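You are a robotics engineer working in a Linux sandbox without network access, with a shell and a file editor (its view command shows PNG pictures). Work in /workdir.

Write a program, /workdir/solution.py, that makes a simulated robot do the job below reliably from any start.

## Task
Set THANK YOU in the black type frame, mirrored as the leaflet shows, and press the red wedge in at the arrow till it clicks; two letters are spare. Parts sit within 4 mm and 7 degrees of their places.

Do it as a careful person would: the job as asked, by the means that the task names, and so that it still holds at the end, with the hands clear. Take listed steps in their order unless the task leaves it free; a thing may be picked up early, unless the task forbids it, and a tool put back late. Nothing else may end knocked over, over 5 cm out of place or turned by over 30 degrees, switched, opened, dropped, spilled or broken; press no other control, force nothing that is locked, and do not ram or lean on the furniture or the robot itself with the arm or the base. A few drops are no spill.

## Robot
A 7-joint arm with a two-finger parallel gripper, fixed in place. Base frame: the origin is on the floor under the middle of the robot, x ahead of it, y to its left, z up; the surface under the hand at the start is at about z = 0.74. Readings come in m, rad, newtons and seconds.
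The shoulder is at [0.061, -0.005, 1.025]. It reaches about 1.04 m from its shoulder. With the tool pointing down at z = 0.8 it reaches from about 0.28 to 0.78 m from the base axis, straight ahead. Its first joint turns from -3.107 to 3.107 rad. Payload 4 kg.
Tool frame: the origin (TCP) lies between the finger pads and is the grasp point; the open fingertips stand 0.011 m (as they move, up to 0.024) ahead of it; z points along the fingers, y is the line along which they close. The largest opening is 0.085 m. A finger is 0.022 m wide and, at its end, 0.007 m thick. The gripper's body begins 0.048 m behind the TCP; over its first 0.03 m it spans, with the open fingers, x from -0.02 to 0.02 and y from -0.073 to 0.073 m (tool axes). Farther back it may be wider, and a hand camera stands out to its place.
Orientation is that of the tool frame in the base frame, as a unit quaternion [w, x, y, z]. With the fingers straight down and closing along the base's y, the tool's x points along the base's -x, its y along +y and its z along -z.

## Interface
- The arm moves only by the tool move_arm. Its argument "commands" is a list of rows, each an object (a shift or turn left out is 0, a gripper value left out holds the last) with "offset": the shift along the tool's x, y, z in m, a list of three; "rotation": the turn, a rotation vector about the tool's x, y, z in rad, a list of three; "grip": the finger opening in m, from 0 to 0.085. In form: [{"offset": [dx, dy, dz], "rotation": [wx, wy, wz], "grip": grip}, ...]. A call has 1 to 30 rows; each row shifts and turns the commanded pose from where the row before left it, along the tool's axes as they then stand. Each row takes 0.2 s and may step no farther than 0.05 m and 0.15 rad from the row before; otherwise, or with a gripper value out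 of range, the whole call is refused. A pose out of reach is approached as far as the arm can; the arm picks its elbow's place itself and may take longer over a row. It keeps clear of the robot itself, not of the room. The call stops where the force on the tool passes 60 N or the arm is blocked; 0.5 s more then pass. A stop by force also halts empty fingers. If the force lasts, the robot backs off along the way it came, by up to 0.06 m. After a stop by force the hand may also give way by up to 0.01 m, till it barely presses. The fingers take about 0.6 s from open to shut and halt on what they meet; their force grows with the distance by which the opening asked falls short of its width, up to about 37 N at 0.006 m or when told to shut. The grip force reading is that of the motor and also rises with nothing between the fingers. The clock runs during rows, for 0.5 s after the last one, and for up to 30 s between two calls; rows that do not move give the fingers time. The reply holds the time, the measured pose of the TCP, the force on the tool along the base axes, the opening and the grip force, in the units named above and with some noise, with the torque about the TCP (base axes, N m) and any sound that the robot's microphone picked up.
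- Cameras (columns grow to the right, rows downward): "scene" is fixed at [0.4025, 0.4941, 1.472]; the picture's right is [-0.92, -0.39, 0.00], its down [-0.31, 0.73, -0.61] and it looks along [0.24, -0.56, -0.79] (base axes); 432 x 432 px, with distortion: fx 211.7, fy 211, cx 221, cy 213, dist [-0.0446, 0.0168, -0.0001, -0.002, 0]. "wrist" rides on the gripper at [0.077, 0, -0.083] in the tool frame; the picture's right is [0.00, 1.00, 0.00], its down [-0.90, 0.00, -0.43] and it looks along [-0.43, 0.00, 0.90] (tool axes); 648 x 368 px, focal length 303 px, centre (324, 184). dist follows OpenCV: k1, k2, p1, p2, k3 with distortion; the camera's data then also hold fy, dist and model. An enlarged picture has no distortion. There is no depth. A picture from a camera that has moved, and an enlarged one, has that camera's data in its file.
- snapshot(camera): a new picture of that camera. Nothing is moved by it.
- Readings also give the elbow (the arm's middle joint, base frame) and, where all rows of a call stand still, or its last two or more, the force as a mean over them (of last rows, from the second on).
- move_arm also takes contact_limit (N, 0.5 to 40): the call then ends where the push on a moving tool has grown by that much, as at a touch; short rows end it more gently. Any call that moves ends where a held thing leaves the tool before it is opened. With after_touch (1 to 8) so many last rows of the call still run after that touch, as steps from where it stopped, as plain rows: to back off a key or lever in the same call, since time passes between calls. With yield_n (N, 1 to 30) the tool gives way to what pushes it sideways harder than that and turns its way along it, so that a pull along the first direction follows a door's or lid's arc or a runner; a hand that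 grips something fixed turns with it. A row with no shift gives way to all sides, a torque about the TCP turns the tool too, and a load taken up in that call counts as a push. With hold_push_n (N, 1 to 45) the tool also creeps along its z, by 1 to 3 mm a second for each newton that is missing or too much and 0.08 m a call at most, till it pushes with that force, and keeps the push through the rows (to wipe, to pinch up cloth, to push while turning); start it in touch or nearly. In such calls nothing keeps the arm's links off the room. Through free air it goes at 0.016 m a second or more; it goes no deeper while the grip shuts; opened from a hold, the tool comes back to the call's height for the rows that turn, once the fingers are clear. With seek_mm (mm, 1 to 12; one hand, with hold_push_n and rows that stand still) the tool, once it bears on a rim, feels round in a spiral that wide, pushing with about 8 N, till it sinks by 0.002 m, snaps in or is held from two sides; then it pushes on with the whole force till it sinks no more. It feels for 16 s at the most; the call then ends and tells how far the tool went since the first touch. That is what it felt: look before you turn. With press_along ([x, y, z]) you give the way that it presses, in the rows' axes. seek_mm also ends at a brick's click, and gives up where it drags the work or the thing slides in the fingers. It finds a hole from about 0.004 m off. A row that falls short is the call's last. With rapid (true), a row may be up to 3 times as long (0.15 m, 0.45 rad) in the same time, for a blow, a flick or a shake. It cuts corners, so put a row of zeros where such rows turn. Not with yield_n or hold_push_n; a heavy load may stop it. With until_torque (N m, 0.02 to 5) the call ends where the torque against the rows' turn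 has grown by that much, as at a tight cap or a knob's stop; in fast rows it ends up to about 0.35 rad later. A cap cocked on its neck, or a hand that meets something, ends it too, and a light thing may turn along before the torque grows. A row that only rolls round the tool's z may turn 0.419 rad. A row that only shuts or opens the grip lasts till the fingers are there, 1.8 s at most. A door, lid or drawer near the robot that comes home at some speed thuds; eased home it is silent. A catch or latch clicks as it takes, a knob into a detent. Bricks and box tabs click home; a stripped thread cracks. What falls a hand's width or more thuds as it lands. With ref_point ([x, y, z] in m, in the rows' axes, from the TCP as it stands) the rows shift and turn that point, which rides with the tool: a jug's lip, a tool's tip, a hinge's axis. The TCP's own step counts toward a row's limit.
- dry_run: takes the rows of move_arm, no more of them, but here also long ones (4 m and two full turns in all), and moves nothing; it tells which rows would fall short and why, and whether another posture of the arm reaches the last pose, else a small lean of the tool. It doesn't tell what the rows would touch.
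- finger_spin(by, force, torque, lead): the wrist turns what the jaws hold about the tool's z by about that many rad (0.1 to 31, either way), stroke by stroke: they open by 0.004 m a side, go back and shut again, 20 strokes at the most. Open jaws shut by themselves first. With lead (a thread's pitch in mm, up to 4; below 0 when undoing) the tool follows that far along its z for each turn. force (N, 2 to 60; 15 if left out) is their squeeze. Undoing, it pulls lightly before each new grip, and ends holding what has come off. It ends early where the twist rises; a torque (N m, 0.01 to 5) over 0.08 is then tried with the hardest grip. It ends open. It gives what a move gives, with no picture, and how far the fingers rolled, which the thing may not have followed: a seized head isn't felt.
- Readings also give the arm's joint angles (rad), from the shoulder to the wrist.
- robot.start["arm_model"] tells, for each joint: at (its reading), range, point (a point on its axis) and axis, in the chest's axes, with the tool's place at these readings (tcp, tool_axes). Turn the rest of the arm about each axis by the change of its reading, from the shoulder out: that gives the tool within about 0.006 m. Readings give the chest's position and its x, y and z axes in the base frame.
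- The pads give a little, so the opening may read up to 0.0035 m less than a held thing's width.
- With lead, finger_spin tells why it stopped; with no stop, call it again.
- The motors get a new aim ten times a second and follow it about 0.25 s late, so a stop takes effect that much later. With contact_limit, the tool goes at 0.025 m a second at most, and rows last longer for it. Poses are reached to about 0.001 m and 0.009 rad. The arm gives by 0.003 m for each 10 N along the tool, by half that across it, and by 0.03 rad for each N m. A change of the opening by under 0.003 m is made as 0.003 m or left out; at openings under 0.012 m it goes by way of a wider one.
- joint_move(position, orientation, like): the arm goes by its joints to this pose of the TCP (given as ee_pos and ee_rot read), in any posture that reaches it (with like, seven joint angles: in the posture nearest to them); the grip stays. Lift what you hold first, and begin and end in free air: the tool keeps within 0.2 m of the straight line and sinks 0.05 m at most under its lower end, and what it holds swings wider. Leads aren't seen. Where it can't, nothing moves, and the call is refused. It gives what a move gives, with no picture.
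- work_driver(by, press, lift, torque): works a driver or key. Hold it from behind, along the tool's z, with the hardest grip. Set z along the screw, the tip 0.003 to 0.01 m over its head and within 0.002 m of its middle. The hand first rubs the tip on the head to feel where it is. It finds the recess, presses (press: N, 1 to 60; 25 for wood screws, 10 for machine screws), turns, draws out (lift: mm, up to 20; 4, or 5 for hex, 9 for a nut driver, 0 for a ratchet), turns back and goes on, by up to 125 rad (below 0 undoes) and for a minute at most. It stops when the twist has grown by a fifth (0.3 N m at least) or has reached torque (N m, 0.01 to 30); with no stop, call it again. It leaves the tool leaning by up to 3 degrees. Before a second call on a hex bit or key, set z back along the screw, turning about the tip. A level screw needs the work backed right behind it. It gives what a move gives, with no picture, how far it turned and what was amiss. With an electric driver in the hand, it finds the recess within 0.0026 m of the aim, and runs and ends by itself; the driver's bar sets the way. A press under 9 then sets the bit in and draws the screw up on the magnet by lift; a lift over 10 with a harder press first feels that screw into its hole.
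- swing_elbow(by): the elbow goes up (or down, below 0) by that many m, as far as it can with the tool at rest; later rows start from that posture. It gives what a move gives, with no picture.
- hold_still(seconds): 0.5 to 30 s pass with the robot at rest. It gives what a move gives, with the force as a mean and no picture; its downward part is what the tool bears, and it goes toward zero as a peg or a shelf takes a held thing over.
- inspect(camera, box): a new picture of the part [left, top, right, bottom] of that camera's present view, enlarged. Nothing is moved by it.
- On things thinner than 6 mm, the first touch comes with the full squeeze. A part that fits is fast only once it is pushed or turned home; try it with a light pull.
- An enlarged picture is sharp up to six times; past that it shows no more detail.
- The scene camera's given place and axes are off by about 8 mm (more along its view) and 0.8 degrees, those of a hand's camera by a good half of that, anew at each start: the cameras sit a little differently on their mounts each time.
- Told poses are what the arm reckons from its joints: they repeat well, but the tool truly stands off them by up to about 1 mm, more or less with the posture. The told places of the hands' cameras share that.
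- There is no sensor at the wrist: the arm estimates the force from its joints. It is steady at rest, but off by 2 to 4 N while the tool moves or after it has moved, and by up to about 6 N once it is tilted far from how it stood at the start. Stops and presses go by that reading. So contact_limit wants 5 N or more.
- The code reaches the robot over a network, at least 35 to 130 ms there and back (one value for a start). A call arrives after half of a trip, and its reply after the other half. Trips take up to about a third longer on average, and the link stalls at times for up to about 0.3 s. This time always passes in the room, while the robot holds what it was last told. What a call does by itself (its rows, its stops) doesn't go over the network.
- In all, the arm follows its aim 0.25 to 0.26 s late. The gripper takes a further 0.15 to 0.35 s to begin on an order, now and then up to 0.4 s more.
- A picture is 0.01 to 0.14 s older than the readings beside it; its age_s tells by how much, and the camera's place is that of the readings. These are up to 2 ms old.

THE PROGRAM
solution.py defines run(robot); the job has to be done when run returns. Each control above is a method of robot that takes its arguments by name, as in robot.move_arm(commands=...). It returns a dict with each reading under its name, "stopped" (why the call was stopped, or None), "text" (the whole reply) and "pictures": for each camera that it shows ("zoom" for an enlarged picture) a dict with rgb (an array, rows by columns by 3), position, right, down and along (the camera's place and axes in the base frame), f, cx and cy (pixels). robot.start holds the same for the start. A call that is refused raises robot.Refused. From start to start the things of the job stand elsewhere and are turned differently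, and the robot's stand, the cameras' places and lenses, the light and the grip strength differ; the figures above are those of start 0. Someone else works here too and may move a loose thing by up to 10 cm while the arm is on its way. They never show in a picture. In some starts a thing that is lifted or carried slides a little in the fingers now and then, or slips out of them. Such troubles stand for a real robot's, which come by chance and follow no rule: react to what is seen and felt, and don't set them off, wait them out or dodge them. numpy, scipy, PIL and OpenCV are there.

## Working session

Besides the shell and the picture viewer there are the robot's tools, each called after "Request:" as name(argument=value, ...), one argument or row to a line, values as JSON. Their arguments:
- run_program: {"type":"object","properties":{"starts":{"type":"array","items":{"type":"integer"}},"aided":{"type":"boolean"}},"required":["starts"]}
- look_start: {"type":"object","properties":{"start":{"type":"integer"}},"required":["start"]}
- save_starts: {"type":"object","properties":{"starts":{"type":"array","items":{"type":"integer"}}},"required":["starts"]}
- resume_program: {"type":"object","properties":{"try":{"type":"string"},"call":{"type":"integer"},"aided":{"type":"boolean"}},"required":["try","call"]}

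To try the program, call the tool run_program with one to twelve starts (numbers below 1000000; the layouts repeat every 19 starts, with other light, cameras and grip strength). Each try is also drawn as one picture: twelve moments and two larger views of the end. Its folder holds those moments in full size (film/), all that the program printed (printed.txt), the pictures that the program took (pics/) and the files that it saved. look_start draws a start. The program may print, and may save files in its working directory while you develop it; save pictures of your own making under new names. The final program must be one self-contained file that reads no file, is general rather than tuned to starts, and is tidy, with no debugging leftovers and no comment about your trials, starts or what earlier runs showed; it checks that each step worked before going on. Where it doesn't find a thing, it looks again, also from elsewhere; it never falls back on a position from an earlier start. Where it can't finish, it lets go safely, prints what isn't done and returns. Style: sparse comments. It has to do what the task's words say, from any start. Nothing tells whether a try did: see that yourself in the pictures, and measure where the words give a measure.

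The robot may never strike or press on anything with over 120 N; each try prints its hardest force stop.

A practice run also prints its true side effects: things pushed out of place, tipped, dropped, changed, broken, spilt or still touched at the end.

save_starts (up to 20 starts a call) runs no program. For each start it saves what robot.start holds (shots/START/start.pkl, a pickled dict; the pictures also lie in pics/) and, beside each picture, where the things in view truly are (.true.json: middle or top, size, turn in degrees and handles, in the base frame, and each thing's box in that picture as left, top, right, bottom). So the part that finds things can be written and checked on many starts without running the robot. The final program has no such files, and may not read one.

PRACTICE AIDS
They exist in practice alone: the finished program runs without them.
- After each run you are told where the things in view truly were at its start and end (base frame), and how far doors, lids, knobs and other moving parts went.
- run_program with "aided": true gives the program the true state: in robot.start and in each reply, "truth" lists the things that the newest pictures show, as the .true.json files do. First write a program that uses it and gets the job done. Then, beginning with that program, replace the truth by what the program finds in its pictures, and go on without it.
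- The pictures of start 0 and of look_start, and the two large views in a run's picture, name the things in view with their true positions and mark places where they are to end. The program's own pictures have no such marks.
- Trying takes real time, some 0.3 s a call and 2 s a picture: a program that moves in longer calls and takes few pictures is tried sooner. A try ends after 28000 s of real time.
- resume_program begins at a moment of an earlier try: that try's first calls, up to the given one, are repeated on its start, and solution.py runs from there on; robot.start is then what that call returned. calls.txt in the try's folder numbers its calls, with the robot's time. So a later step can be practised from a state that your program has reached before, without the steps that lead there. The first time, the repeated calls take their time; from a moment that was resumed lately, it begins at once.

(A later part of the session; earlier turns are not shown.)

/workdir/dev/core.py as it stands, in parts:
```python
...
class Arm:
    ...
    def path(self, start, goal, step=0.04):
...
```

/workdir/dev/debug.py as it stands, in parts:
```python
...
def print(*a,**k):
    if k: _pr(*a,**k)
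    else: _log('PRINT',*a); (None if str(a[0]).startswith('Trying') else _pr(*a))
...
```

Request:
run_program(
  starts=[200,201,202,203,204,205,206,207,208,209,210,211],
  aided=false,
)

```text
start 200: the program ran to its end; ended at 1392 s after 800 calls; force stops 0; side effects: none; picture: runs/042_start200/film.png
truly, at the start (base frame, m): letter t type block middle [0.605, -0.28, 0.762], turned -86.0 degrees; letter h type block middle [0.745, 0.054, 0.762], turned 179.0 degrees; letter a type block middle [0.711, -0.435, 0.762], turned -13.0 degrees; letter n type block middle [0.605, 0.209, 0.762], turned 96.0 degrees; letter k type block middle [0.748, -0.173, 0.762], turned -77.0 degrees; heart type block middle [0.734, -0.097, 0.762], turned 22.0 degrees; letter y type block middle [0.674, 0.073, 0.762], turned 112.0 degrees; letter o type block middle [0.709, -0.507, 0.762], turned -116.0 degrees; letter u type block middle [0.731, 0.115, 0.762], turned 4.0 degrees; heart type block middle [0.74, -0.007, 0.762], turned -18.0 degrees; spacing bar middle [0.502, 0.156, 0.758], turned -107.0 degrees; spacing bar middle [0.475, -0.37, 0.758], turned -65.0 degrees; red locking wedge middle [0.444, -0.053, 0.747], turned -90.0 degrees; black type frame middle [0.615, -0.135, 0.758], turned -90.0 degrees; green project board middle [0.615, -0.135, 0.745], turned -90.0 degrees
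truly, at the end (base frame, m): letter t type block middle [0.652, -0.182, 0.767], turned -90.0 degrees; letter h type block middle [0.652, -0.158, 0.767], turned 90.0 degrees; letter a type block middle [0.652, -0.134, 0.767], turned -90.0 degrees; letter n type block middle [0.652, -0.11, 0.767], turned 90.0 degrees; letter k type block middle [0.652, -0.086, 0.767], turned -90.0 degrees; heart type block middle [0.608, -0.085, 0.767], turned -90.0 degrees; letter y type block middle [0.608, -0.157, 0.767], turned -90.0 degrees; letter o type block middle [0.608, -0.133, 0.767], turned 90.0 degrees; letter u type block middle [0.608, -0.109, 0.767], turned -90.0 degrees; heart type block middle [0.608, -0.182, 0.767], turned -90.0 degrees; spacing bar middle [0.586, -0.135, 0.763], turned -90.0 degrees; spacing bar middle [0.63, -0.134, 0.763], turned -90.0 degrees; red locking wedge middle [0.571, -0.134, 0.766], turned -89.0 degrees; black type frame middle [0.615, -0.134, 0.758], turned -90.0 degrees; green project board middle [0.615, -0.135, 0.745], turned -90.0 degrees; letter v type block middle [0.68, -0.28, 0.762], turned -85.0 degrees
Trying again: stopped in row 3: the held thing left the tool
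Trying again: the fingers do not get down round heart
Trying again: the fingers missed wedge
THANK YOU is set and the wedge has clicked in.

start 201: the program ran to its end; ended at 842 s after 503 calls; force stops 0; side effects: none; picture: runs/042_start201/film.png
truly, at the start (base frame, m): letter t type block middle [0.603, -0.213, 0.762], turned 56.0 degrees; letter h type block middle [0.729, 0.023, 0.762], turned -80.0 degrees; letter a type block middle [0.763, -0.341, 0.762], turned -104.0 degrees; letter n type block middle [0.631, 0.24, 0.762], turned 48.0 degrees; letter k type block middle [0.727, -0.222, 0.762], turned -104.0 degrees; heart type block middle [0.745, -0.28, 0.762], turned -87.0 degrees; letter y type block middle [0.569, 0.03, 0.762], turned 119.0 degrees; letter o type block middle [0.729, -0.404, 0.762], turned -12.0 degrees; letter u type block middle [0.577, 0.272, 0.762], turned 179.0 degrees; heart type block middle [0.719, -0.034, 0.762], turned -33.0 degrees; spacing bar middle [0.543, 0.273, 0.758], turned 92.0 degrees; spacing bar middle [0.544, -0.351, 0.758], turned -99.0 degrees; red locking wedge middle [0.401, -0.039, 0.747], turned 77.0 degrees; letter e type block middle [0.605, -0.3, 0.762], turned -94.0 degrees; letter v type block middle [0.68, -0.23, 0.762], turned -85.0 degrees; black type frame middle [0.615, -0.085, 0.758], turned -90.0 degrees
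truly, at the end (base frame, m): letter t type block middle [0.652, -0.132, 0.767], turned -90.0 degrees; letter h type block middle [0.652, -0.108, 0.767], turned -90.0 degrees; letter a type block middle [0.652, -0.084, 0.767], turned -90.0 degrees; letter n type block middle [0.652, -0.06, 0.767], turned 90.0 degrees; letter k type block middle [0.652, -0.036, 0.767], turned -90.0 degrees; heart type block middle [0.608, -0.132, 0.767], turned -90.0 degrees; letter y type block middle [0.608, -0.108, 0.767], turned -90.0 degrees; letter o type block middle [0.608, -0.084, 0.767], turned -90.0 degrees; letter u type block middle [0.608, -0.06, 0.767], turned -90.0 degrees; heart type block middle [0.608, -0.036, 0.767], turned -90.0 degrees; spacing bar middle [0.586, -0.084, 0.763], turned 90.0 degrees; spacing bar middle [0.63, -0.084, 0.763], turned -90.0 degrees; red locking wedge middle [0.571, -0.085, 0.766], turned 90.0 degrees; black type frame middle [0.615, -0.085, 0.758], turned -90.0 degrees; green project board middle [0.615, -0.085, 0.745], turned -90.0 degrees; letter v type block middle [0.68, -0.23, 0.762], turned -85.0 degrees
Trying again: K is no longer where it was
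THANK YOU is set and the wedge has clicked in.

start 202: the program ran to its end; ended at 984 s after 570 calls; force stops 0; side effects: none; picture: runs/042_start202/film.png
truly, at the start (base frame, m): letter t type block middle [0.63, -0.159, 0.762], turned -25.0 degrees; letter h type block middle [0.729, 0.062, 0.762], turned -177.0 degrees; letter a type block middle [0.751, -0.267, 0.762], turned -165.0 degrees; letter n type block middle [0.744, 0.285, 0.762], turned -67.0 degrees; letter k type block middle [0.731, -0.2, 0.762], turned -30.0 degrees; heart type block middle [0.721, -0.053, 0.762], turned -71.0 degrees; letter y type block middle [0.713, 0.11, 0.762], turned -79.0 degrees; letter o type block middle [0.761, -0.34, 0.762], turned -81.0 degrees; letter u type block middle [0.603, 0.312, 0.762], turned 68.0 degrees; heart type block middle [0.66, 0.1, 0.762], turned -93.0 degrees; spacing bar middle [0.436, 0.2, 0.754], turned 64.0 degrees; spacing bar middle [0.45, -0.131, 0.757], turned -148.0 degrees; red locking wedge middle [0.501, 0.013, 0.757], turned -11.0 degrees; black type frame middle [0.615, -0.035, 0.758], turned -90.0 degrees; green project board middle [0.615, -0.035, 0.745], turned -90.0 degrees
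truly, at the end (base frame, m): letter t type block middle [0.652, -0.082, 0.767], turned -90.0 degrees; letter h type block middle [0.652, -0.058, 0.767], turned -90.0 degrees; letter a type block middle [0.652, -0.034, 0.767], turned -90.0 degrees; letter n type block middle [0.652, -0.01, 0.767], turned -90.0 degrees; letter k type block middle [0.652, 0.014, 0.767], turned -90.0 degrees; heart type block middle [0.608, -0.082, 0.767], turned -90.0 degrees; letter y type block middle [0.608, -0.058, 0.767], turned -90.0 degrees; letter o type block middle [0.608, -0.034, 0.767], turned 90.0 degrees; letter u type block middle [0.608, -0.01, 0.767], turned -90.0 degrees; heart type block middle [0.608, 0.014, 0.767], turned -90.0 degrees; spacing bar middle [0.63, -0.034, 0.763], turned -90.0 degrees; spacing bar middle [0.586, -0.035, 0.763], turned 90.0 degrees; red locking wedge middle [0.571, -0.035, 0.766], turned -90.0 degrees; black type frame middle [0.615, -0.035, 0.758], turned -90.0 degrees; green project board middle [0.615, -0.035, 0.745], turned -90.0 degrees; letter v type block middle [0.68, -0.18, 0.762], turned -85.0 degrees
THANK YOU is set and the wedge has clicked in.

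start 203: the program ran to its end; ended at 1072 s after 652 calls; force stops 0; side effects: none; picture: runs/042_start203/film.png
truly, at the start (base frame, m): letter t type block middle [0.731, -0.275, 0.762], turned 52.0 degrees; letter h type block middle [0.728, -0.156, 0.762], turned -80.0 degrees; letter a type block middle [0.752, -0.538, 0.762], turned 126.0 degrees; letter n type block middle [0.637, 0.126, 0.762], turned 91.0 degrees; letter k type block middle [0.605, -0.062, 0.762], turned -45.0 degrees; heart type block middle [0.73, -0.334, 0.762], turned -94.0 degrees; letter y type block middle [0.605, 0.03, 0.762], turned -88.0 degrees; letter o type block middle [0.746, -0.475, 0.762], turned 86.0 degrees; letter u type block middle [0.568, 0.168, 0.762], turned -72.0 degrees; heart type block middle [0.737, 0.027, 0.762], turned -102.0 degrees; spacing bar middle [0.543, -0.018, 0.758], turned 86.0 degrees; spacing bar middle [0.55, -0.512, 0.758], turned 124.0 degrees; red locking wedge middle [0.462, -0.192, 0.757], turned 95.0 degrees; black type frame middle [0.615, -0.185, 0.758], turned -90.0 degrees; green project board middle [0.615, -0.185, 0.745], turned -90.0 degrees
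truly, at the end (base frame, m): letter t type block middle [0.652, -0.232, 0.767], turned -90.0 degrees; letter h type block middle [0.652, -0.208, 0.767], turned -90.0 degrees; letter a type block middle [0.652, -0.184, 0.767], turned -90.0 degrees; letter n type block middle [0.652, -0.16, 0.767], turned 90.0 degrees; letter k type block middle [0.652, -0.136, 0.767], turned -90.0 degrees; heart type block middle [0.608, -0.232, 0.767], turned -90.0 degrees; letter y type block middle [0.608, -0.208, 0.767], turned -90.0 degrees; letter o type block middle [0.608, -0.184, 0.767], turned -90.0 degrees; letter u type block middle [0.608, -0.16, 0.767], turned -90.0 degrees; heart type block middle [0.608, -0.136, 0.767], turned -90.0 degrees; spacing bar middle [0.63, -0.185, 0.763], turned 90.0 degrees; spacing bar middle [0.586, -0.184, 0.763], turned -90.0 degrees; red locking wedge middle [0.571, -0.185, 0.766], turned 90.0 degrees; black type frame middle [0.615, -0.185, 0.758], turned -90.0 degrees; green project board middle [0.615, -0.185, 0.745], turned -90.0 degrees; letter v type block middle [0.68, -0.33, 0.762], turned -85.0 degrees
Trying again: stopped in row 3: the held thing left the tool
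THANK YOU is set and the wedge has clicked in.

start 204: the program ran to its end; ended at 926 s after 522 calls; force stops 0; side effects: none; picture: runs/042_start204/film.png
truly, at the start (base frame, m): letter t type block middle [0.726, -0.152, 0.762], turned -1.0 degrees; letter h type block middle [0.755, 0.115, 0.762], turned -88.0 degrees; letter a type block middle [0.71, -0.349, 0.762], turned 157.0 degrees; letter n type block middle [0.754, 0.263, 0.762], turned 41.0 degrees; letter k type block middle [0.749, 0.04, 0.762], turned 139.0 degrees; heart type block middle [0.733, -0.247, 0.762], turned 76.0 degrees; letter y type block middle [0.631, 0.161, 0.762], turned 46.0 degrees; letter o type block middle [0.645, -0.383, 0.762], turned -57.0 degrees; letter u type block middle [0.575, 0.226, 0.762], turned 110.0 degrees; heart type block middle [0.626, 0.083, 0.762], turned -36.0 degrees; spacing bar middle [0.454, 0.19, 0.758], turned 2.0 degrees; spacing bar middle [0.481, -0.191, 0.758], turned -99.0 degrees; red locking wedge middle [0.501, 0.085, 0.757], turned -168.0 degrees; black type frame middle [0.615, -0.035, 0.758], turned -90.0 degrees; green project board middle [0.615, -0.035, 0.745], turned -90.0 degrees; letter v type block middle [0.68, -0.18, 0.762], turned -85.0 degrees
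truly, at the end (base frame, m): letter t type block middle [0.652, -0.082, 0.767], turned -90.0 degrees; letter h type block middle [0.652, -0.058, 0.767], turned -90.0 degrees; letter a type block middle [0.652, -0.034, 0.767], turned -90.0 degrees; letter n type block middle [0.652, -0.01, 0.767], turned -90.0 degrees; letter k type block middle [0.652, 0.014, 0.767], turned -90.0 degrees; heart type block middle [0.608, -0.082, 0.767], turned -90.0 degrees; letter y type block middle [0.608, -0.058, 0.767], turned -90.0 degrees; letter o type block middle [0.608, -0.034, 0.767], turned -90.0 degrees; letter u type block middle [0.608, -0.01, 0.767], turned -90.0 degrees; heart type block middle [0.608, 0.014, 0.767], turned -90.0 degrees; spacing bar middle [0.63, -0.034, 0.763], turned 90.0 degrees; spacing bar middle [0.586, -0.034, 0.763], turned -90.0 degrees; red locking wedge middle [0.571, -0.035, 0.766], turned 90.0 degrees; black type frame middle [0.615, -0.035, 0.758], turned -90.0 degrees; green project board middle [0.615, -0.035, 0.745], turned -90.0 degrees; letter v type block middle [0.68, -0.18, 0.762], turned -85.0 degrees
Trying again: the fingers missed A
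THANK YOU is set and the wedge has clicked in.

start 205: the program ran to its end; ended at 894 s after 530 calls; force stops 0; side effects: none; picture: runs/042_start205/film.png
truly, at the start (base frame, m): letter t type block middle [0.739, -0.277, 0.762], turned 69.0 degrees; letter h type block middle [0.75, -0.115, 0.762], turned -159.0 degrees; letter a type block middle [0.667, -0.453, 0.762], turned 174.0 degrees; letter n type block middle [0.603, 0.223, 0.762], turned -121.0 degrees; letter k type block middle [0.729, 0.073, 0.762], turned -116.0 degrees; heart type block middle [0.68, -0.35, 0.762], turned -83.0 degrees; letter y type block middle [0.75, 0.001, 0.762], turned 108.0 degrees; letter u type block middle [0.726, 0.184, 0.762], turned 151.0 degrees; heart type block middle [0.687, -0.016, 0.762], turned 176.0 degrees; spacing bar middle [0.467, 0.055, 0.758], turned 12.0 degrees; spacing bar middle [0.441, -0.334, 0.755], turned 124.0 degrees; red locking wedge middle [0.534, -0.276, 0.757], turned 179.0 degrees; black type frame middle [0.615, -0.135, 0.758], turned -90.0 degrees; green project board middle [0.615, -0.135, 0.745], turned -90.0 degrees; letter e type block middle [0.605, -0.35, 0.762], turned -94.0 degrees; letter v type block middle [0.68, -0.28, 0.762], turned -85.0 degrees
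truly, at the end (base frame, m): letter t type block middle [0.652, -0.182, 0.767], turned -90.0 degrees; letter h type block middle [0.652, -0.158, 0.767], turned -90.0 degrees; letter a type block middle [0.652, -0.134, 0.767], turned -90.0 degrees; letter n type block middle [0.652, -0.11, 0.767], turned -90.0 degrees; letter k type block middle [0.652, -0.086, 0.767], turned -90.0 degrees; heart type block middle [0.608, -0.182, 0.767], turned -90.0 degrees; letter y type block middle [0.608, -0.158, 0.767], turned -90.0 degrees; letter o type block middle [0.608, -0.134, 0.767], turned 90.0 degrees; letter u type block middle [0.608, -0.11, 0.767], turned -90.0 degrees; heart type block middle [0.608, -0.086, 0.767], turned -90.0 degrees; spacing bar middle [0.586, -0.134, 0.763], turned 90.0 degrees; spacing bar middle [0.63, -0.134, 0.763], turned 90.0 degrees; red locking wedge middle [0.571, -0.135, 0.766], turned 90.0 degrees; black type frame middle [0.615, -0.135, 0.758], turned -90.0 degrees; green project board middle [0.615, -0.135, 0.745], turned -90.0 degrees; letter v type block middle [0.68, -0.28, 0.762], turned -85.0 degrees
Trying again: K is no longer where it was
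Trying again: stopped in row 4: the held thing left the tool
THANK YOU is set and the wedge has clicked in.

start 206: the program ran to its end; ended at 1343 s after 784 calls; force stops 0; side effects: none; picture: runs/042_start206/film.png
truly, at the start (base frame, m): letter t type block middle [0.677, -0.014, 0.762], turned -2.0 degrees; letter h type block middle [0.749, -0.002, 0.762], turned -58.0 degrees; letter a type block middle [0.753, -0.433, 0.762], turned -129.0 degrees; letter n type block middle [0.733, 0.104, 0.762], turned 4.0 degrees; letter k type block middle [0.728, -0.285, 0.762], turned 164.0 degrees; heart type block middle [0.664, -0.347, 0.762], turned 172.0 degrees; letter y type block middle [0.731, -0.108, 0.762], turned 140.0 degrees; letter o type block middle [0.708, -0.494, 0.762], turned -92.0 degrees; letter u type block middle [0.587, 0.241, 0.762], turned 72.0 degrees; heart type block middle [0.747, 0.052, 0.762], turned 164.0 degrees; spacing bar middle [0.476, 0.111, 0.758], turned 148.0 degrees; spacing bar middle [0.5, -0.265, 0.758], turned 158.0 degrees; red locking wedge middle [0.465, -0.034, 0.757], turned 155.0 degrees; black type frame middle [0.615, -0.135, 0.758], turned -90.0 degrees; green project board middle [0.615, -0.135, 0.745], turned -90.0 degrees
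truly, at the end (base frame, m): letter t type block middle [0.652, -0.182, 0.767], turned -90.0 degrees; letter h type block middle [0.652, -0.158, 0.767], turned -90.0 degrees; letter a type block middle [0.652, -0.134, 0.767], turned -90.0 degrees; letter n type block middle [0.652, -0.11, 0.767], turned 90.0 degrees; letter k type block middle [0.652, -0.085, 0.767], turned -90.0 degrees; heart type block middle [0.608, -0.182, 0.767], turned -90.0 degrees; letter y type block middle [0.608, -0.157, 0.767], turned -90.0 degrees; letter o type block middle [0.608, -0.133, 0.767], turned 90.0 degrees; letter u type block middle [0.608, -0.109, 0.767], turned -90.0 degrees; heart type block middle [0.608, -0.085, 0.767], turned -90.0 degrees; spacing bar middle [0.63, -0.135, 0.763], turned 90.0 degrees; spacing bar middle [0.586, -0.134, 0.763], turned -90.0 degrees; red locking wedge middle [0.571, -0.134, 0.766], turned -90.0 degrees; black type frame middle [0.615, -0.134, 0.758], turned -90.0 degrees; green project board middle [0.615, -0.135, 0.745], turned -90.0 degrees; letter v type block middle [0.68, -0.28, 0.762], turned -85.0 degrees
Trying again: A is no longer where it was
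Trying again: the fingers missed bar
THANK YOU is set and the wedge has clicked in.

start 207: the program ran to its end; ended at 2101 s after 993 calls; force stops 0; side effects: none; picture: runs/042_start207/film.png
truly, at the start (base frame, m): letter t type block middle [0.725, -0.211, 0.762], turned 3.0 degrees; letter h type block middle [0.758, -0.054, 0.762], turned 179.0 degrees; letter a type block middle [0.72, -0.337, 0.762], turned 4.0 degrees; letter n type block middle [0.802, 0.267, 0.755], turned 80.0 degrees; letter k type block middle [0.761, 0.153, 0.762], turned 159.0 degrees; heart type block middle [0.754, -0.099, 0.762], turned -14.0 degrees; letter y type block middle [0.732, 0.094, 0.762], turned -123.0 degrees; letter o type block middle [0.662, -0.264, 0.762], turned 140.0 degrees; letter u type block middle [0.674, 0.292, 0.762], turned 65.0 degrees; heart type block middle [0.6, 0.09, 0.762], turned 148.0 degrees; spacing bar middle [0.476, 0.07, 0.758], turned 51.0 degrees; spacing bar middle [0.468, -0.213, 0.758], turned -147.0 degrees; red locking wedge middle [0.466, -0.079, 0.757], turned 51.0 degrees; letter e type block middle [0.605, -0.25, 0.762], turned -94.0 degrees; letter v type block middle [0.68, -0.18, 0.762], turned -85.0 degrees; black type frame middle [0.615, -0.035, 0.758], turned -90.0 degrees
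truly, at the end (base frame, m): letter t type block middle [0.652, -0.082, 0.767], turned -90.0 degrees; letter h type block middle [0.652, -0.058, 0.767], turned 90.0 degrees; letter a type block middle [0.652, -0.034, 0.767], turned -90.0 degrees; letter n type block middle [0.652, -0.01, 0.767], turned -90.0 degrees; letter k type block middle [0.652, 0.014, 0.767], turned -90.0 degrees; heart type block middle [0.608, -0.082, 0.767], turned -90.0 degrees; letter y type block middle [0.608, -0.058, 0.767], turned -90.0 degrees; letter o type block middle [0.608, -0.034, 0.767], turned 90.0 degrees; letter u type block middle [0.608, -0.01, 0.767], turned -90.0 degrees; heart type block middle [0.608, 0.014, 0.767], turned -90.0 degrees; spacing bar middle [0.586, -0.034, 0.763], turned -90.0 degrees; spacing bar middle [0.63, -0.035, 0.763], turned -90.0 degrees; red locking wedge middle [0.571, -0.034, 0.766], turned -90.0 degrees; black type frame middle [0.615, -0.034, 0.758], turned -90.0 degrees; green project board middle [0.615, -0.035, 0.745], turned -90.0 degrees; letter v type block middle [0.68, -0.18, 0.762], turned -85.0 degrees
THANK YOU is set and the wedge has clicked in.

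start 208: the program ran to its end; ended at 895 s after 536 calls; force stops 0; side effects: none; picture: runs/042_start208/film.png
truly, at the start (base frame, m): letter t type block middle [0.654, -0.3, 0.762], turned 64.0 degrees; letter h type block middle [0.719, 0.003, 0.762], turned 12.0 degrees; letter a type block middle [0.712, -0.406, 0.762], turned 175.0 degrees; letter n type block middle [0.584, 0.268, 0.762], turned 29.0 degrees; letter k type block middle [0.75, 0.083, 0.762], turned 17.0 degrees; heart type block middle [0.752, -0.105, 0.762], turned -100.0 degrees; letter y type block middle [0.576, 0.102, 0.762], turned -109.0 degrees; letter o type block middle [0.715, -0.36, 0.762], turned -113.0 degrees; letter u type block middle [0.748, 0.179, 0.762], turned 79.0 degrees; heart type block middle [0.601, -0.197, 0.762], turned -96.0 degrees; spacing bar middle [0.467, 0.084, 0.758], turned -72.0 degrees; spacing bar middle [0.503, -0.246, 0.758], turned -32.0 degrees; red locking wedge middle [0.424, -0.094, 0.747], turned -75.0 degrees; letter e type block middle [0.605, -0.3, 0.762], turned -94.0 degrees; black type frame middle [0.615, -0.085, 0.758], turned -90.0 degrees; green project board middle [0.615, -0.085, 0.745], turned -90.0 degrees
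truly, at the end (base frame, m): letter t type block middle [0.652, -0.132, 0.767], turned -90.0 degrees; letter h type block middle [0.652, -0.108, 0.767], turned 90.0 degrees; letter a type block middle [0.652, -0.084, 0.767], turned -90.0 degrees; letter n type block middle [0.652, -0.06, 0.767], turned 90.0 degrees; letter k type block middle [0.652, -0.036, 0.767], turned -90.0 degrees; heart type block middle [0.608, -0.133, 0.767], turned -90.0 degrees; letter y type block middle [0.608, -0.108, 0.767], turned -90.0 degrees; letter o type block middle [0.608, -0.084, 0.767], turned 90.0 degrees; letter u type block middle [0.608, -0.06, 0.767], turned -90.0 degrees; heart type block middle [0.608, -0.036, 0.767], turned -90.0 degrees; spacing bar middle [0.586, -0.084, 0.763], turned -90.0 degrees; spacing bar middle [0.63, -0.085, 0.763], turned -90.0 degrees; red locking wedge middle [0.571, -0.084, 0.766], turned 90.0 degrees; black type frame middle [0.615, -0.084, 0.758], turned -90.0 degrees; green project board middle [0.615, -0.085, 0.745], turned -90.0 degrees; letter v type block middle [0.68, -0.23, 0.762], turned -85.0 degrees
THANK YOU is set and the wedge has clicked in.

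start 209: the program ran to its end; ended at 1112 s after 641 calls; force stops 0; side effects: none; picture: runs/042_start209/film.png
truly, at the start (base frame, m): letter t type block middle [0.573, -0.011, 0.762], turned 79.0 degrees; letter h type block middle [0.652, 0.085, 0.762], turned 177.0 degrees; letter a type block middle [0.727, -0.4, 0.762], turned 61.0 degrees; letter n type block middle [0.632, 0.246, 0.762], turned 58.0 degrees; letter k type block middle [0.714, 0.0, 0.762], turned -126.0 degrees; heart type block middle [0.755, -0.301, 0.762], turned 73.0 degrees; letter y type block middle [0.736, -0.174, 0.762], turned 148.0 degrees; letter o type block middle [0.662, -0.379, 0.762], turned 118.0 degrees; letter u type block middle [0.701, 0.105, 0.762], turned 55.0 degrees; heart type block middle [0.754, -0.229, 0.762], turned -108.0 degrees; spacing bar middle [0.439, 0.033, 0.755], turned 55.0 degrees; spacing bar middle [0.42, -0.349, 0.747], turned 111.0 degrees; red locking wedge middle [0.44, -0.078, 0.753], turned 131.0 degrees; letter e type block middle [0.605, -0.35, 0.762], turned -94.0 degrees; black type frame middle [0.615, -0.135, 0.758], turned -90.0 degrees; letter v type block middle [0.68, -0.28, 0.762], turned -85.0 degrees
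truly, at the end (base frame, m): letter t type block middle [0.652, -0.182, 0.767], turned -90.0 degrees; letter h type block middle [0.652, -0.158, 0.767], turned 90.0 degrees; letter a type block middle [0.652, -0.134, 0.767], turned -90.0 degrees; letter n type block middle [0.652, -0.11, 0.767], turned 90.0 degrees; letter k type block middle [0.652, -0.086, 0.767], turned -90.0 degrees; heart type block middle [0.608, -0.183, 0.767], turned -90.0 degrees; letter y type block middle [0.608, -0.158, 0.767], turned -90.0 degrees; letter o type block middle [0.608, -0.134, 0.767], turned 90.0 degrees; letter u type block middle [0.608, -0.11, 0.767], turned -90.0 degrees; heart type block middle [0.608, -0.086, 0.767], turned -90.0 degrees; spacing bar middle [0.586, -0.135, 0.763], turned 90.0 degrees; spacing bar middle [0.63, -0.135, 0.763], turned -90.0 degrees; red locking wedge middle [0.571, -0.135, 0.766], turned 90.0 degrees; black type frame middle [0.615, -0.135, 0.758], turned -90.0 degrees; green project board middle [0.615, -0.135, 0.745], turned -90.0 degrees; letter v type block middle [0.68, -0.28, 0.762], turned -85.0 degrees
Trying again: stopped in row 11: the held thing left the tool
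Trying again: stopped in row 3: the held thing left the tool
THANK YOU is set and the wedge has clicked in.

start 210: the program ran to its end; ended at 816 s after 460 calls; force stops 0; side effects: none; picture: runs/042_start210/film.png
truly, at the start (base frame, m): letter t type block middle [0.7, -0.126, 0.762], turned -26.0 degrees; letter h type block middle [0.65, 0.219, 0.762], turned 89.0 degrees; letter a type block middle [0.7, -0.204, 0.762], turned -2.0 degrees; letter n type block middle [0.685, 0.422, 0.762], turned 16.0 degrees; letter k type block middle [0.71, 0.185, 0.762], turned 83.0 degrees; heart type block middle [0.713, 0.024, 0.762], turned -2.0 degrees; letter y type block middle [0.57, 0.271, 0.762], turned -92.0 degrees; letter o type block middle [0.689, -0.274, 0.762], turned -133.0 degrees; letter u type block middle [0.652, 0.368, 0.762], turned -75.0 degrees; heart type block middle [0.741, -0.06, 0.762], turned 119.0 degrees; spacing bar middle [0.547, 0.401, 0.758], turned 149.0 degrees; spacing bar middle [0.449, -0.2, 0.757], turned 32.0 degrees; red locking wedge middle [0.537, -0.054, 0.757], turned 8.0 degrees
truly, at the end (base frame, m): letter t type block middle [0.652, 0.018, 0.767], turned -90.0 degrees; letter h type block middle [0.652, 0.042, 0.767], turned 90.0 degrees; letter a type block middle [0.652, 0.066, 0.767], turned -90.0 degrees; letter n type block middle [0.652, 0.09, 0.767], turned -90.0 degrees; letter k type block middle [0.652, 0.114, 0.767], turned -90.0 degrees; heart type block middle [0.608, 0.114, 0.767], turned -90.0 degrees; letter y type block middle [0.608, 0.042, 0.767], turned -90.0 degrees; letter o type block middle [0.608, 0.066, 0.767], turned -90.0 degrees; letter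 u type block middle [0.608, 0.09, 0.767], turned -90.0 degrees; heart type block middle [0.608, 0.018, 0.767], turned -90.0 degrees; spacing bar middle [0.586, 0.066, 0.763], turned 90.0 degrees; spacing bar middle [0.63, 0.066, 0.763], turned 90.0 degrees; red locking wedge middle [0.571, 0.065, 0.766], turned 91.0 degrees; black type frame middle [0.615, 0.065, 0.758], turned -90.0 degrees; green project board middle [0.615, 0.065, 0.745], turned -90.0 degrees; letter v type block middle [0.68, -0.08, 0.762], turned -85.0 degrees
THANK YOU is set and the wedge has clicked in.

start 211: the program ran to its end; ended at 950 s after 563 calls; force stops 0; side effects: none; picture: runs/042_start211/film.png
truly, at the start (base frame, m): letter t type block middle [0.717, -0.177, 0.762], turned -97.0 degrees; letter h type block middle [0.744, 0.028, 0.762], turned -77.0 degrees; letter a type block middle [0.682, -0.459, 0.762], turned 33.0 degrees; letter n type block middle [0.605, 0.245, 0.762], turned 14.0 degrees; letter k type block middle [0.65, -0.024, 0.762], turned 137.0 degrees; heart type block middle [0.756, -0.331, 0.762], turned -77.0 degrees; letter y type block middle [0.605, 0.08, 0.762], turned -88.0 degrees; letter o type block middle [0.766, -0.441, 0.762], turned -74.0 degrees; letter u type block middle [0.624, 0.196, 0.762], turned -75.0 degrees; heart type block middle [0.729, -0.021, 0.762], turned 158.0 degrees; spacing bar middle [0.497, 0.003, 0.758], turned -108.0 degrees; spacing bar middle [0.559, -0.507, 0.758], turned 77.0 degrees; red locking wedge middle [0.502, -0.208, 0.757], turned -106.0 degrees
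truly, at the end (base frame, m): letter t type block middle [0.652, -0.182, 0.767], turned -90.0 degrees; letter h type block middle [0.652, -0.158, 0.767], turned -90.0 degrees; letter a type block middle [0.652, -0.134, 0.767], turned -90.0 degrees; letter n type block middle [0.652, -0.11, 0.767], turned 90.0 degrees; letter k type block middle [0.652, -0.086, 0.767], turned -90.0 degrees; heart type block middle [0.608, -0.182, 0.767], turned -90.0 degrees; letter y type block middle [0.608, -0.158, 0.767], turned -90.0 degrees; letter o type block middle [0.608, -0.134, 0.767], turned -90.0 degrees; letter u type block middle [0.608, -0.11, 0.767], turned -90.0 degrees; heart type block middle [0.608, -0.086, 0.767], turned -90.0 degrees; spacing bar middle [0.63, -0.135, 0.763], turned -90.0 degrees; spacing bar middle [0.586, -0.134, 0.763], turned 90.0 degrees; red locking wedge middle [0.571, -0.134, 0.766], turned 91.0 degrees; black type frame middle [0.616, -0.134, 0.758], turned -90.0 degrees; green project board middle [0.615, -0.135, 0.745], turned -90.0 degrees; letter v type block middle [0.68, -0.28, 0.762], turned -85.0 degrees
Trying again: T is no longer where it was
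THANK YOU is set and the wedge has clicked in.
```

```bash
cd /workdir && ls runs/042_start200 runs/042_start200/film | head -40; for s in 200 201 202 203 204 205 206 207 208 209 210 211; do echo "== $s"; grep -n -i -E "heard|snap\b|thud|left the tool|blocked|stopped" runs/042_start$s/calls.txt | cut -c1-170 | head -12; done; head -5 runs/042_start200/calls.txt | cut -c1-250
```

```text
runs/042_start200:
calls.txt
film
film.png
pics
printed.txt
solution.py

runs/042_start200/film:
00_0s.png
01_37s.png
02_96s.png
03_143s.png
04_223s.png
05_311s.png
06_485s.png
07_672s.png
08_834s.png
09_995s.png
10_1232s.png
11_1392s.png
== 200
== 201
== 202
== 203
== 204
== 205
== 206
== 207
== 208
== 209
== 210
== 211
1 2.6 s move_arm
2 4.2 s swing_elbow
3 4.2 s snapshot
4 6.6 s move_arm
5 6.6 s snapshot
```

View /workdir/runs/042_start200/film.png

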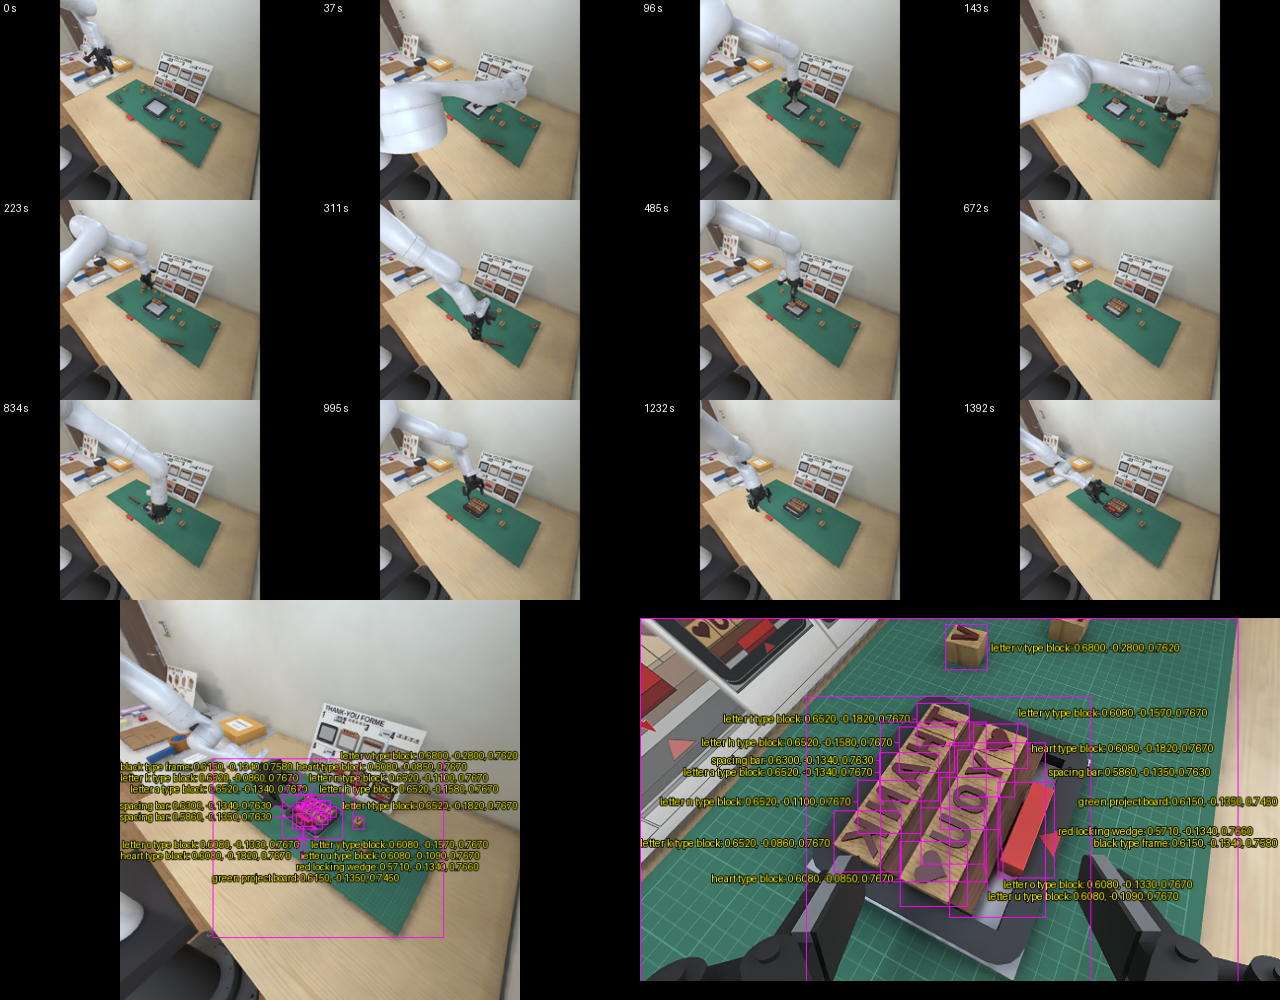

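```bash
cd /workdir && ls runs/042_start200/pics | tail -6; python3 - <<'E'
from PIL import Image, ImageDraw
import glob
W=Image.new('RGB',(4*486,3*276))
for i,s in enumerate(range(200,212)):
    f=sorted(glob.glob(f'runs/042_start{s}/pics/*zoom*.png'))[-1]
    im=Image.open(f).convert('RGB').resize((486,276),Image.LANCZOS)
    ImageDraw.Draw(im).text((4,4),str(s),fill='yellow')
    W.paste(im,((i%4)*486,(i//4)*276))
W.save('v/ends042.png')
E
```

```text
853_zoom.json
853_zoom.png
859_zoom.json
859_zoom.png
861_zoom.json
861_zoom.png
```

View /workdir/v/ends042.png

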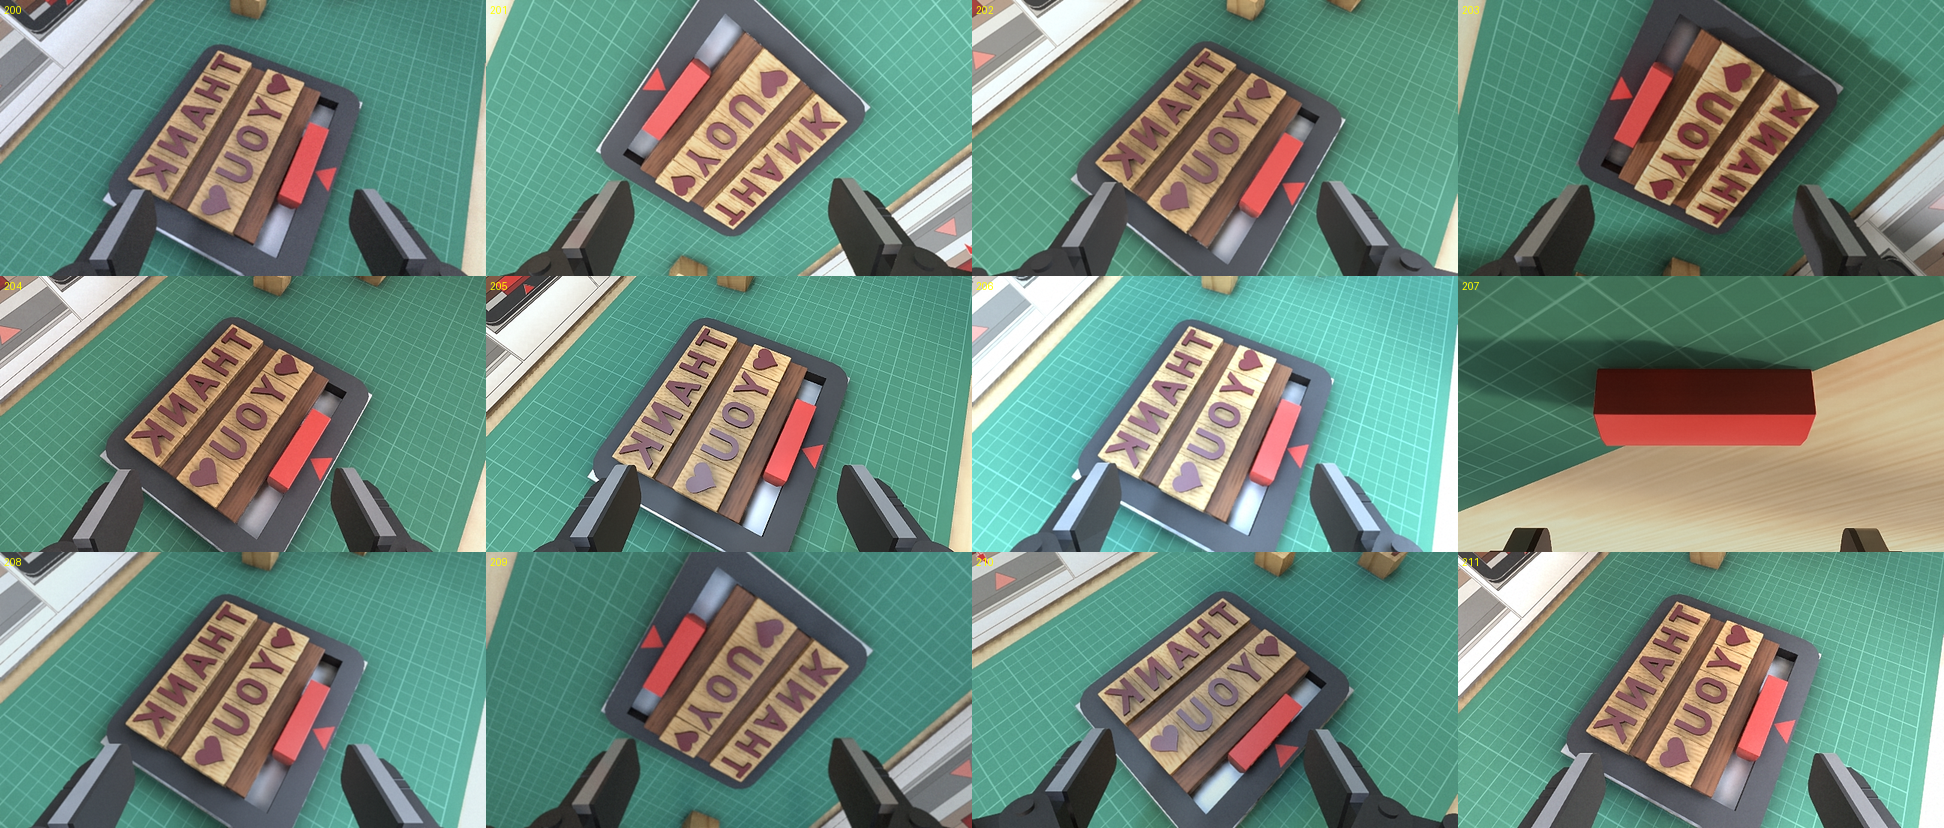

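```bash
cd /workdir && python3 - <<'E'
from PIL import Image, ImageDraw
import glob,os
fs=sorted(glob.glob('runs/042_start207/pics/*.png'),key=lambda f:int(os.path.basename(f).split('_')[0]))
print(len(fs),fs[-1])
Image.open(fs[-1]).save('v/end207.png')
sel=fs[:160]
w,h=162,92
W=Image.new('RGB',(12*w,14*h))
for i,f in enumerate(sel):
    im=Image.open(f).convert('RGB').resize((w,h),Image.LANCZOS)
    ImageDraw.Draw(im).text((2,2),os.path.basename(f).split('_')[0],fill='yellow')
    W.paste(im,((i%12)*w,(i//12)*h))
W.save('v/all207.png')
E
ls runs/042_start207/film; ls runs/042_start207/pics | wc -l
```

```text
246 runs/042_start207/pics/1056_zoom.png
00_0s.png
01_63s.png
02_102s.png
03_177s.png
04_346s.png
05_490s.png
06_757s.png
07_983s.png
08_1214s.png
09_1503s.png
10_1764s.png
11_2101s.png
492
```

View /workdir/v/end207.png

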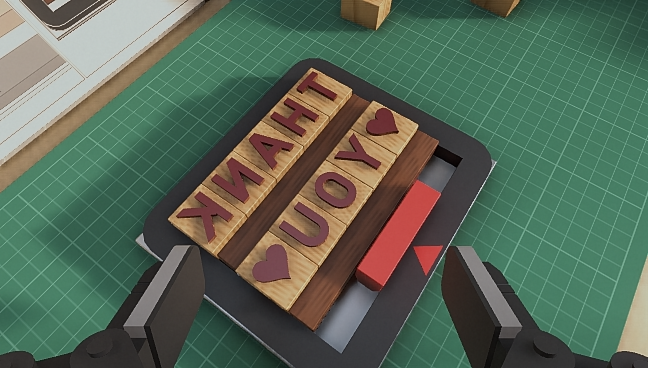

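View /workdir/v/all207.png

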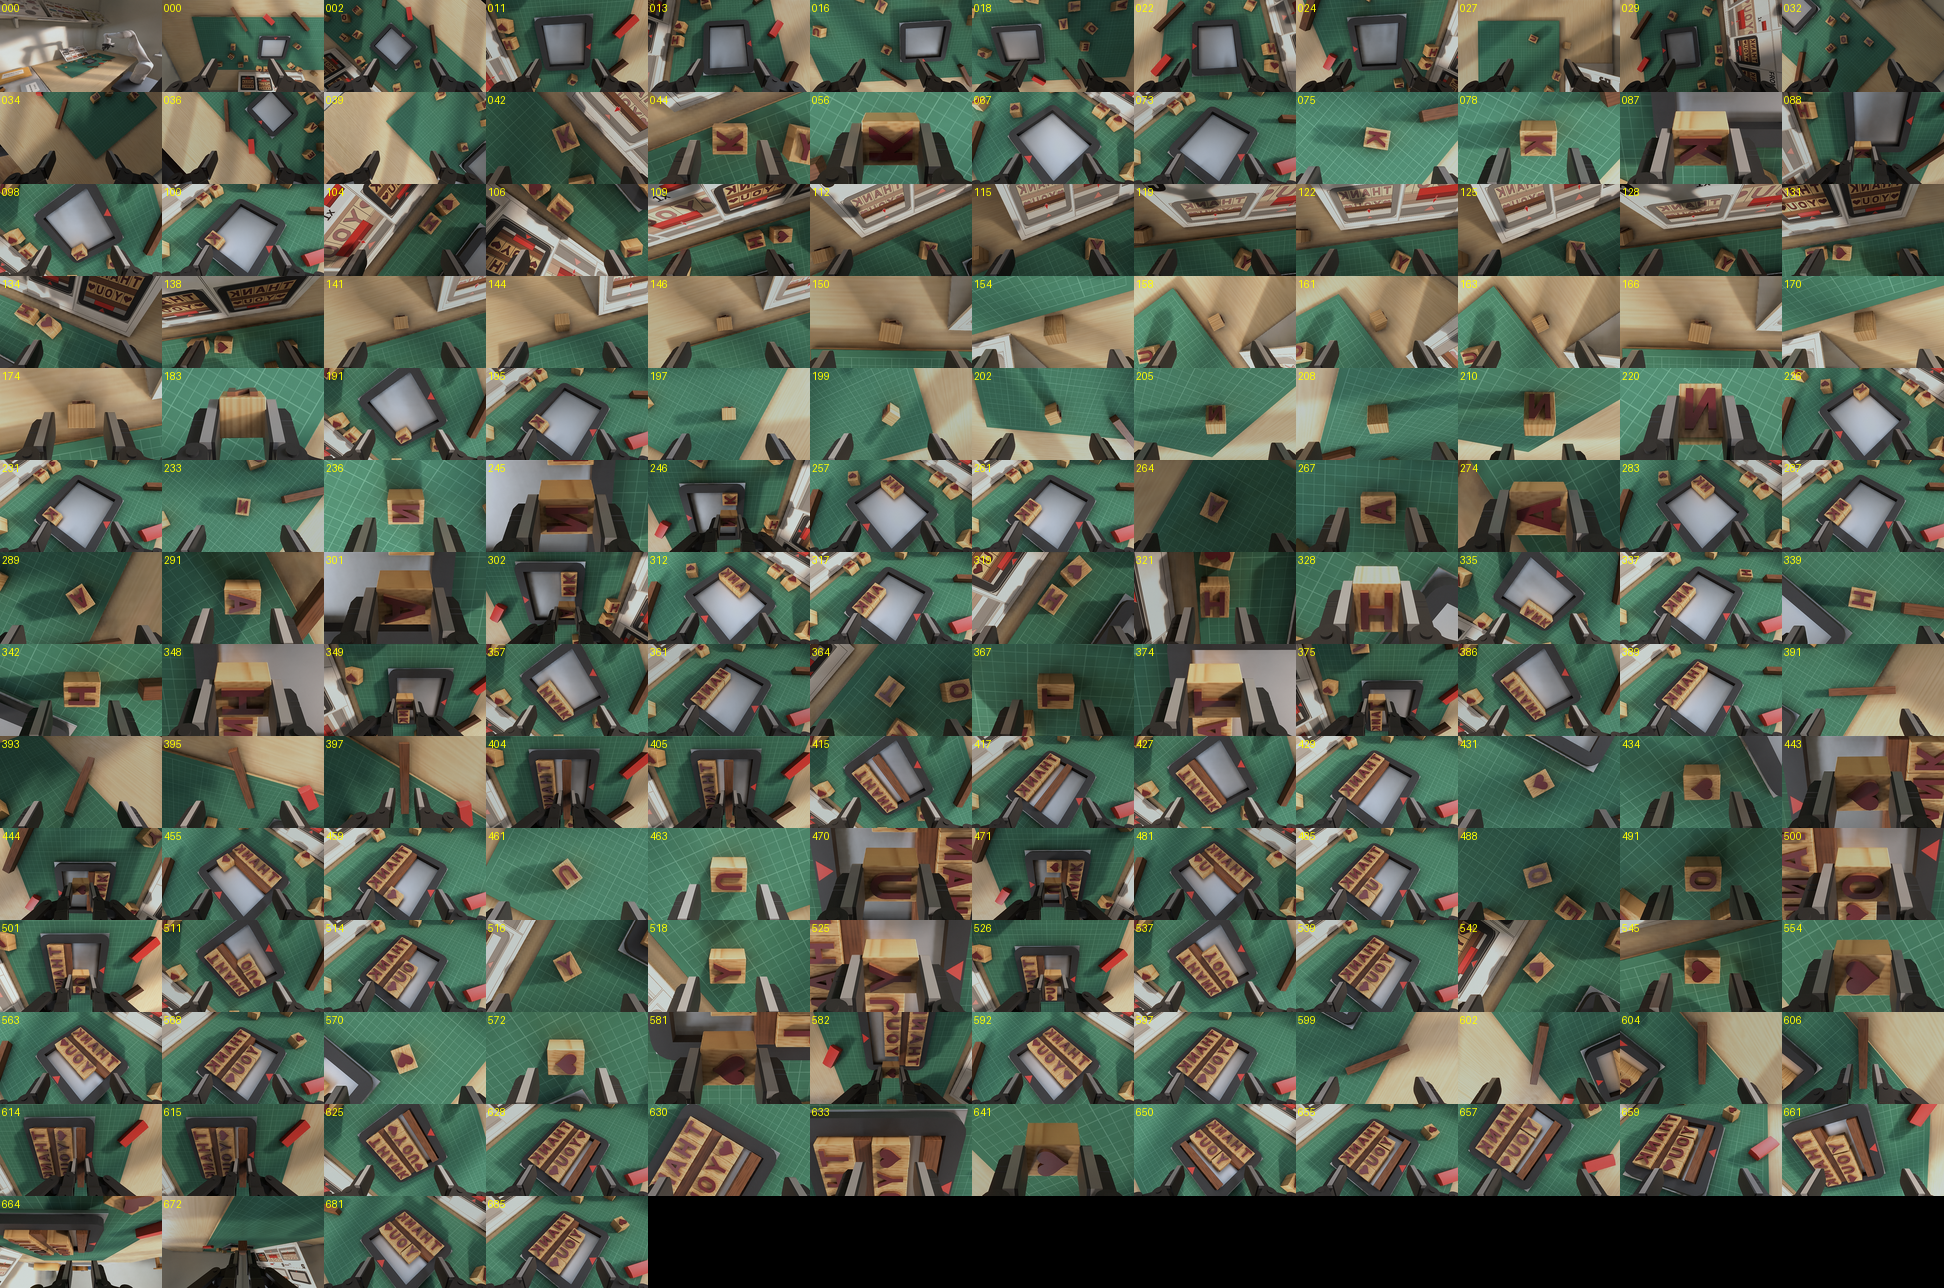

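```bash
cd /workdir && cat > dev/sheet.py <<'E'
import sys,glob,os
from PIL import Image, ImageDraw
run,a,b=sys.argv[1],int(sys.argv[2]),int(sys.argv[3]); cols=int(sys.argv[4]) if len(sys.argv)>4 else 12
n=lambda f:int(os.path.basename(f).split('_')[0])
fs=[f for f in sorted(glob.glob(f'runs/{run}/pics/*.png'),key=n) if a<=n(f)<=b]
w=min(648,1944//cols); h=w*368//648
W=Image.new('RGB',(cols*w,((len(fs)-1)//cols+1)*h))
for i,f in enumerate(fs):
    im=Image.open(f).convert('RGB').resize((w,h),Image.LANCZOS)
    ImageDraw.Draw(im).text((2,2),str(n(f)),fill='yellow')
    W.paste(im,((i%cols)*w,(i//cols)*h))
W.save(sys.argv[5] if len(sys.argv)>5 else 'v/t.png')
E
python3 dev/sheet.py 042_start207 686 1100 11 v/a.png; python3 dev/sheet.py 042_start207 592 659 4 v/b.png
```

```text
(no output)
```

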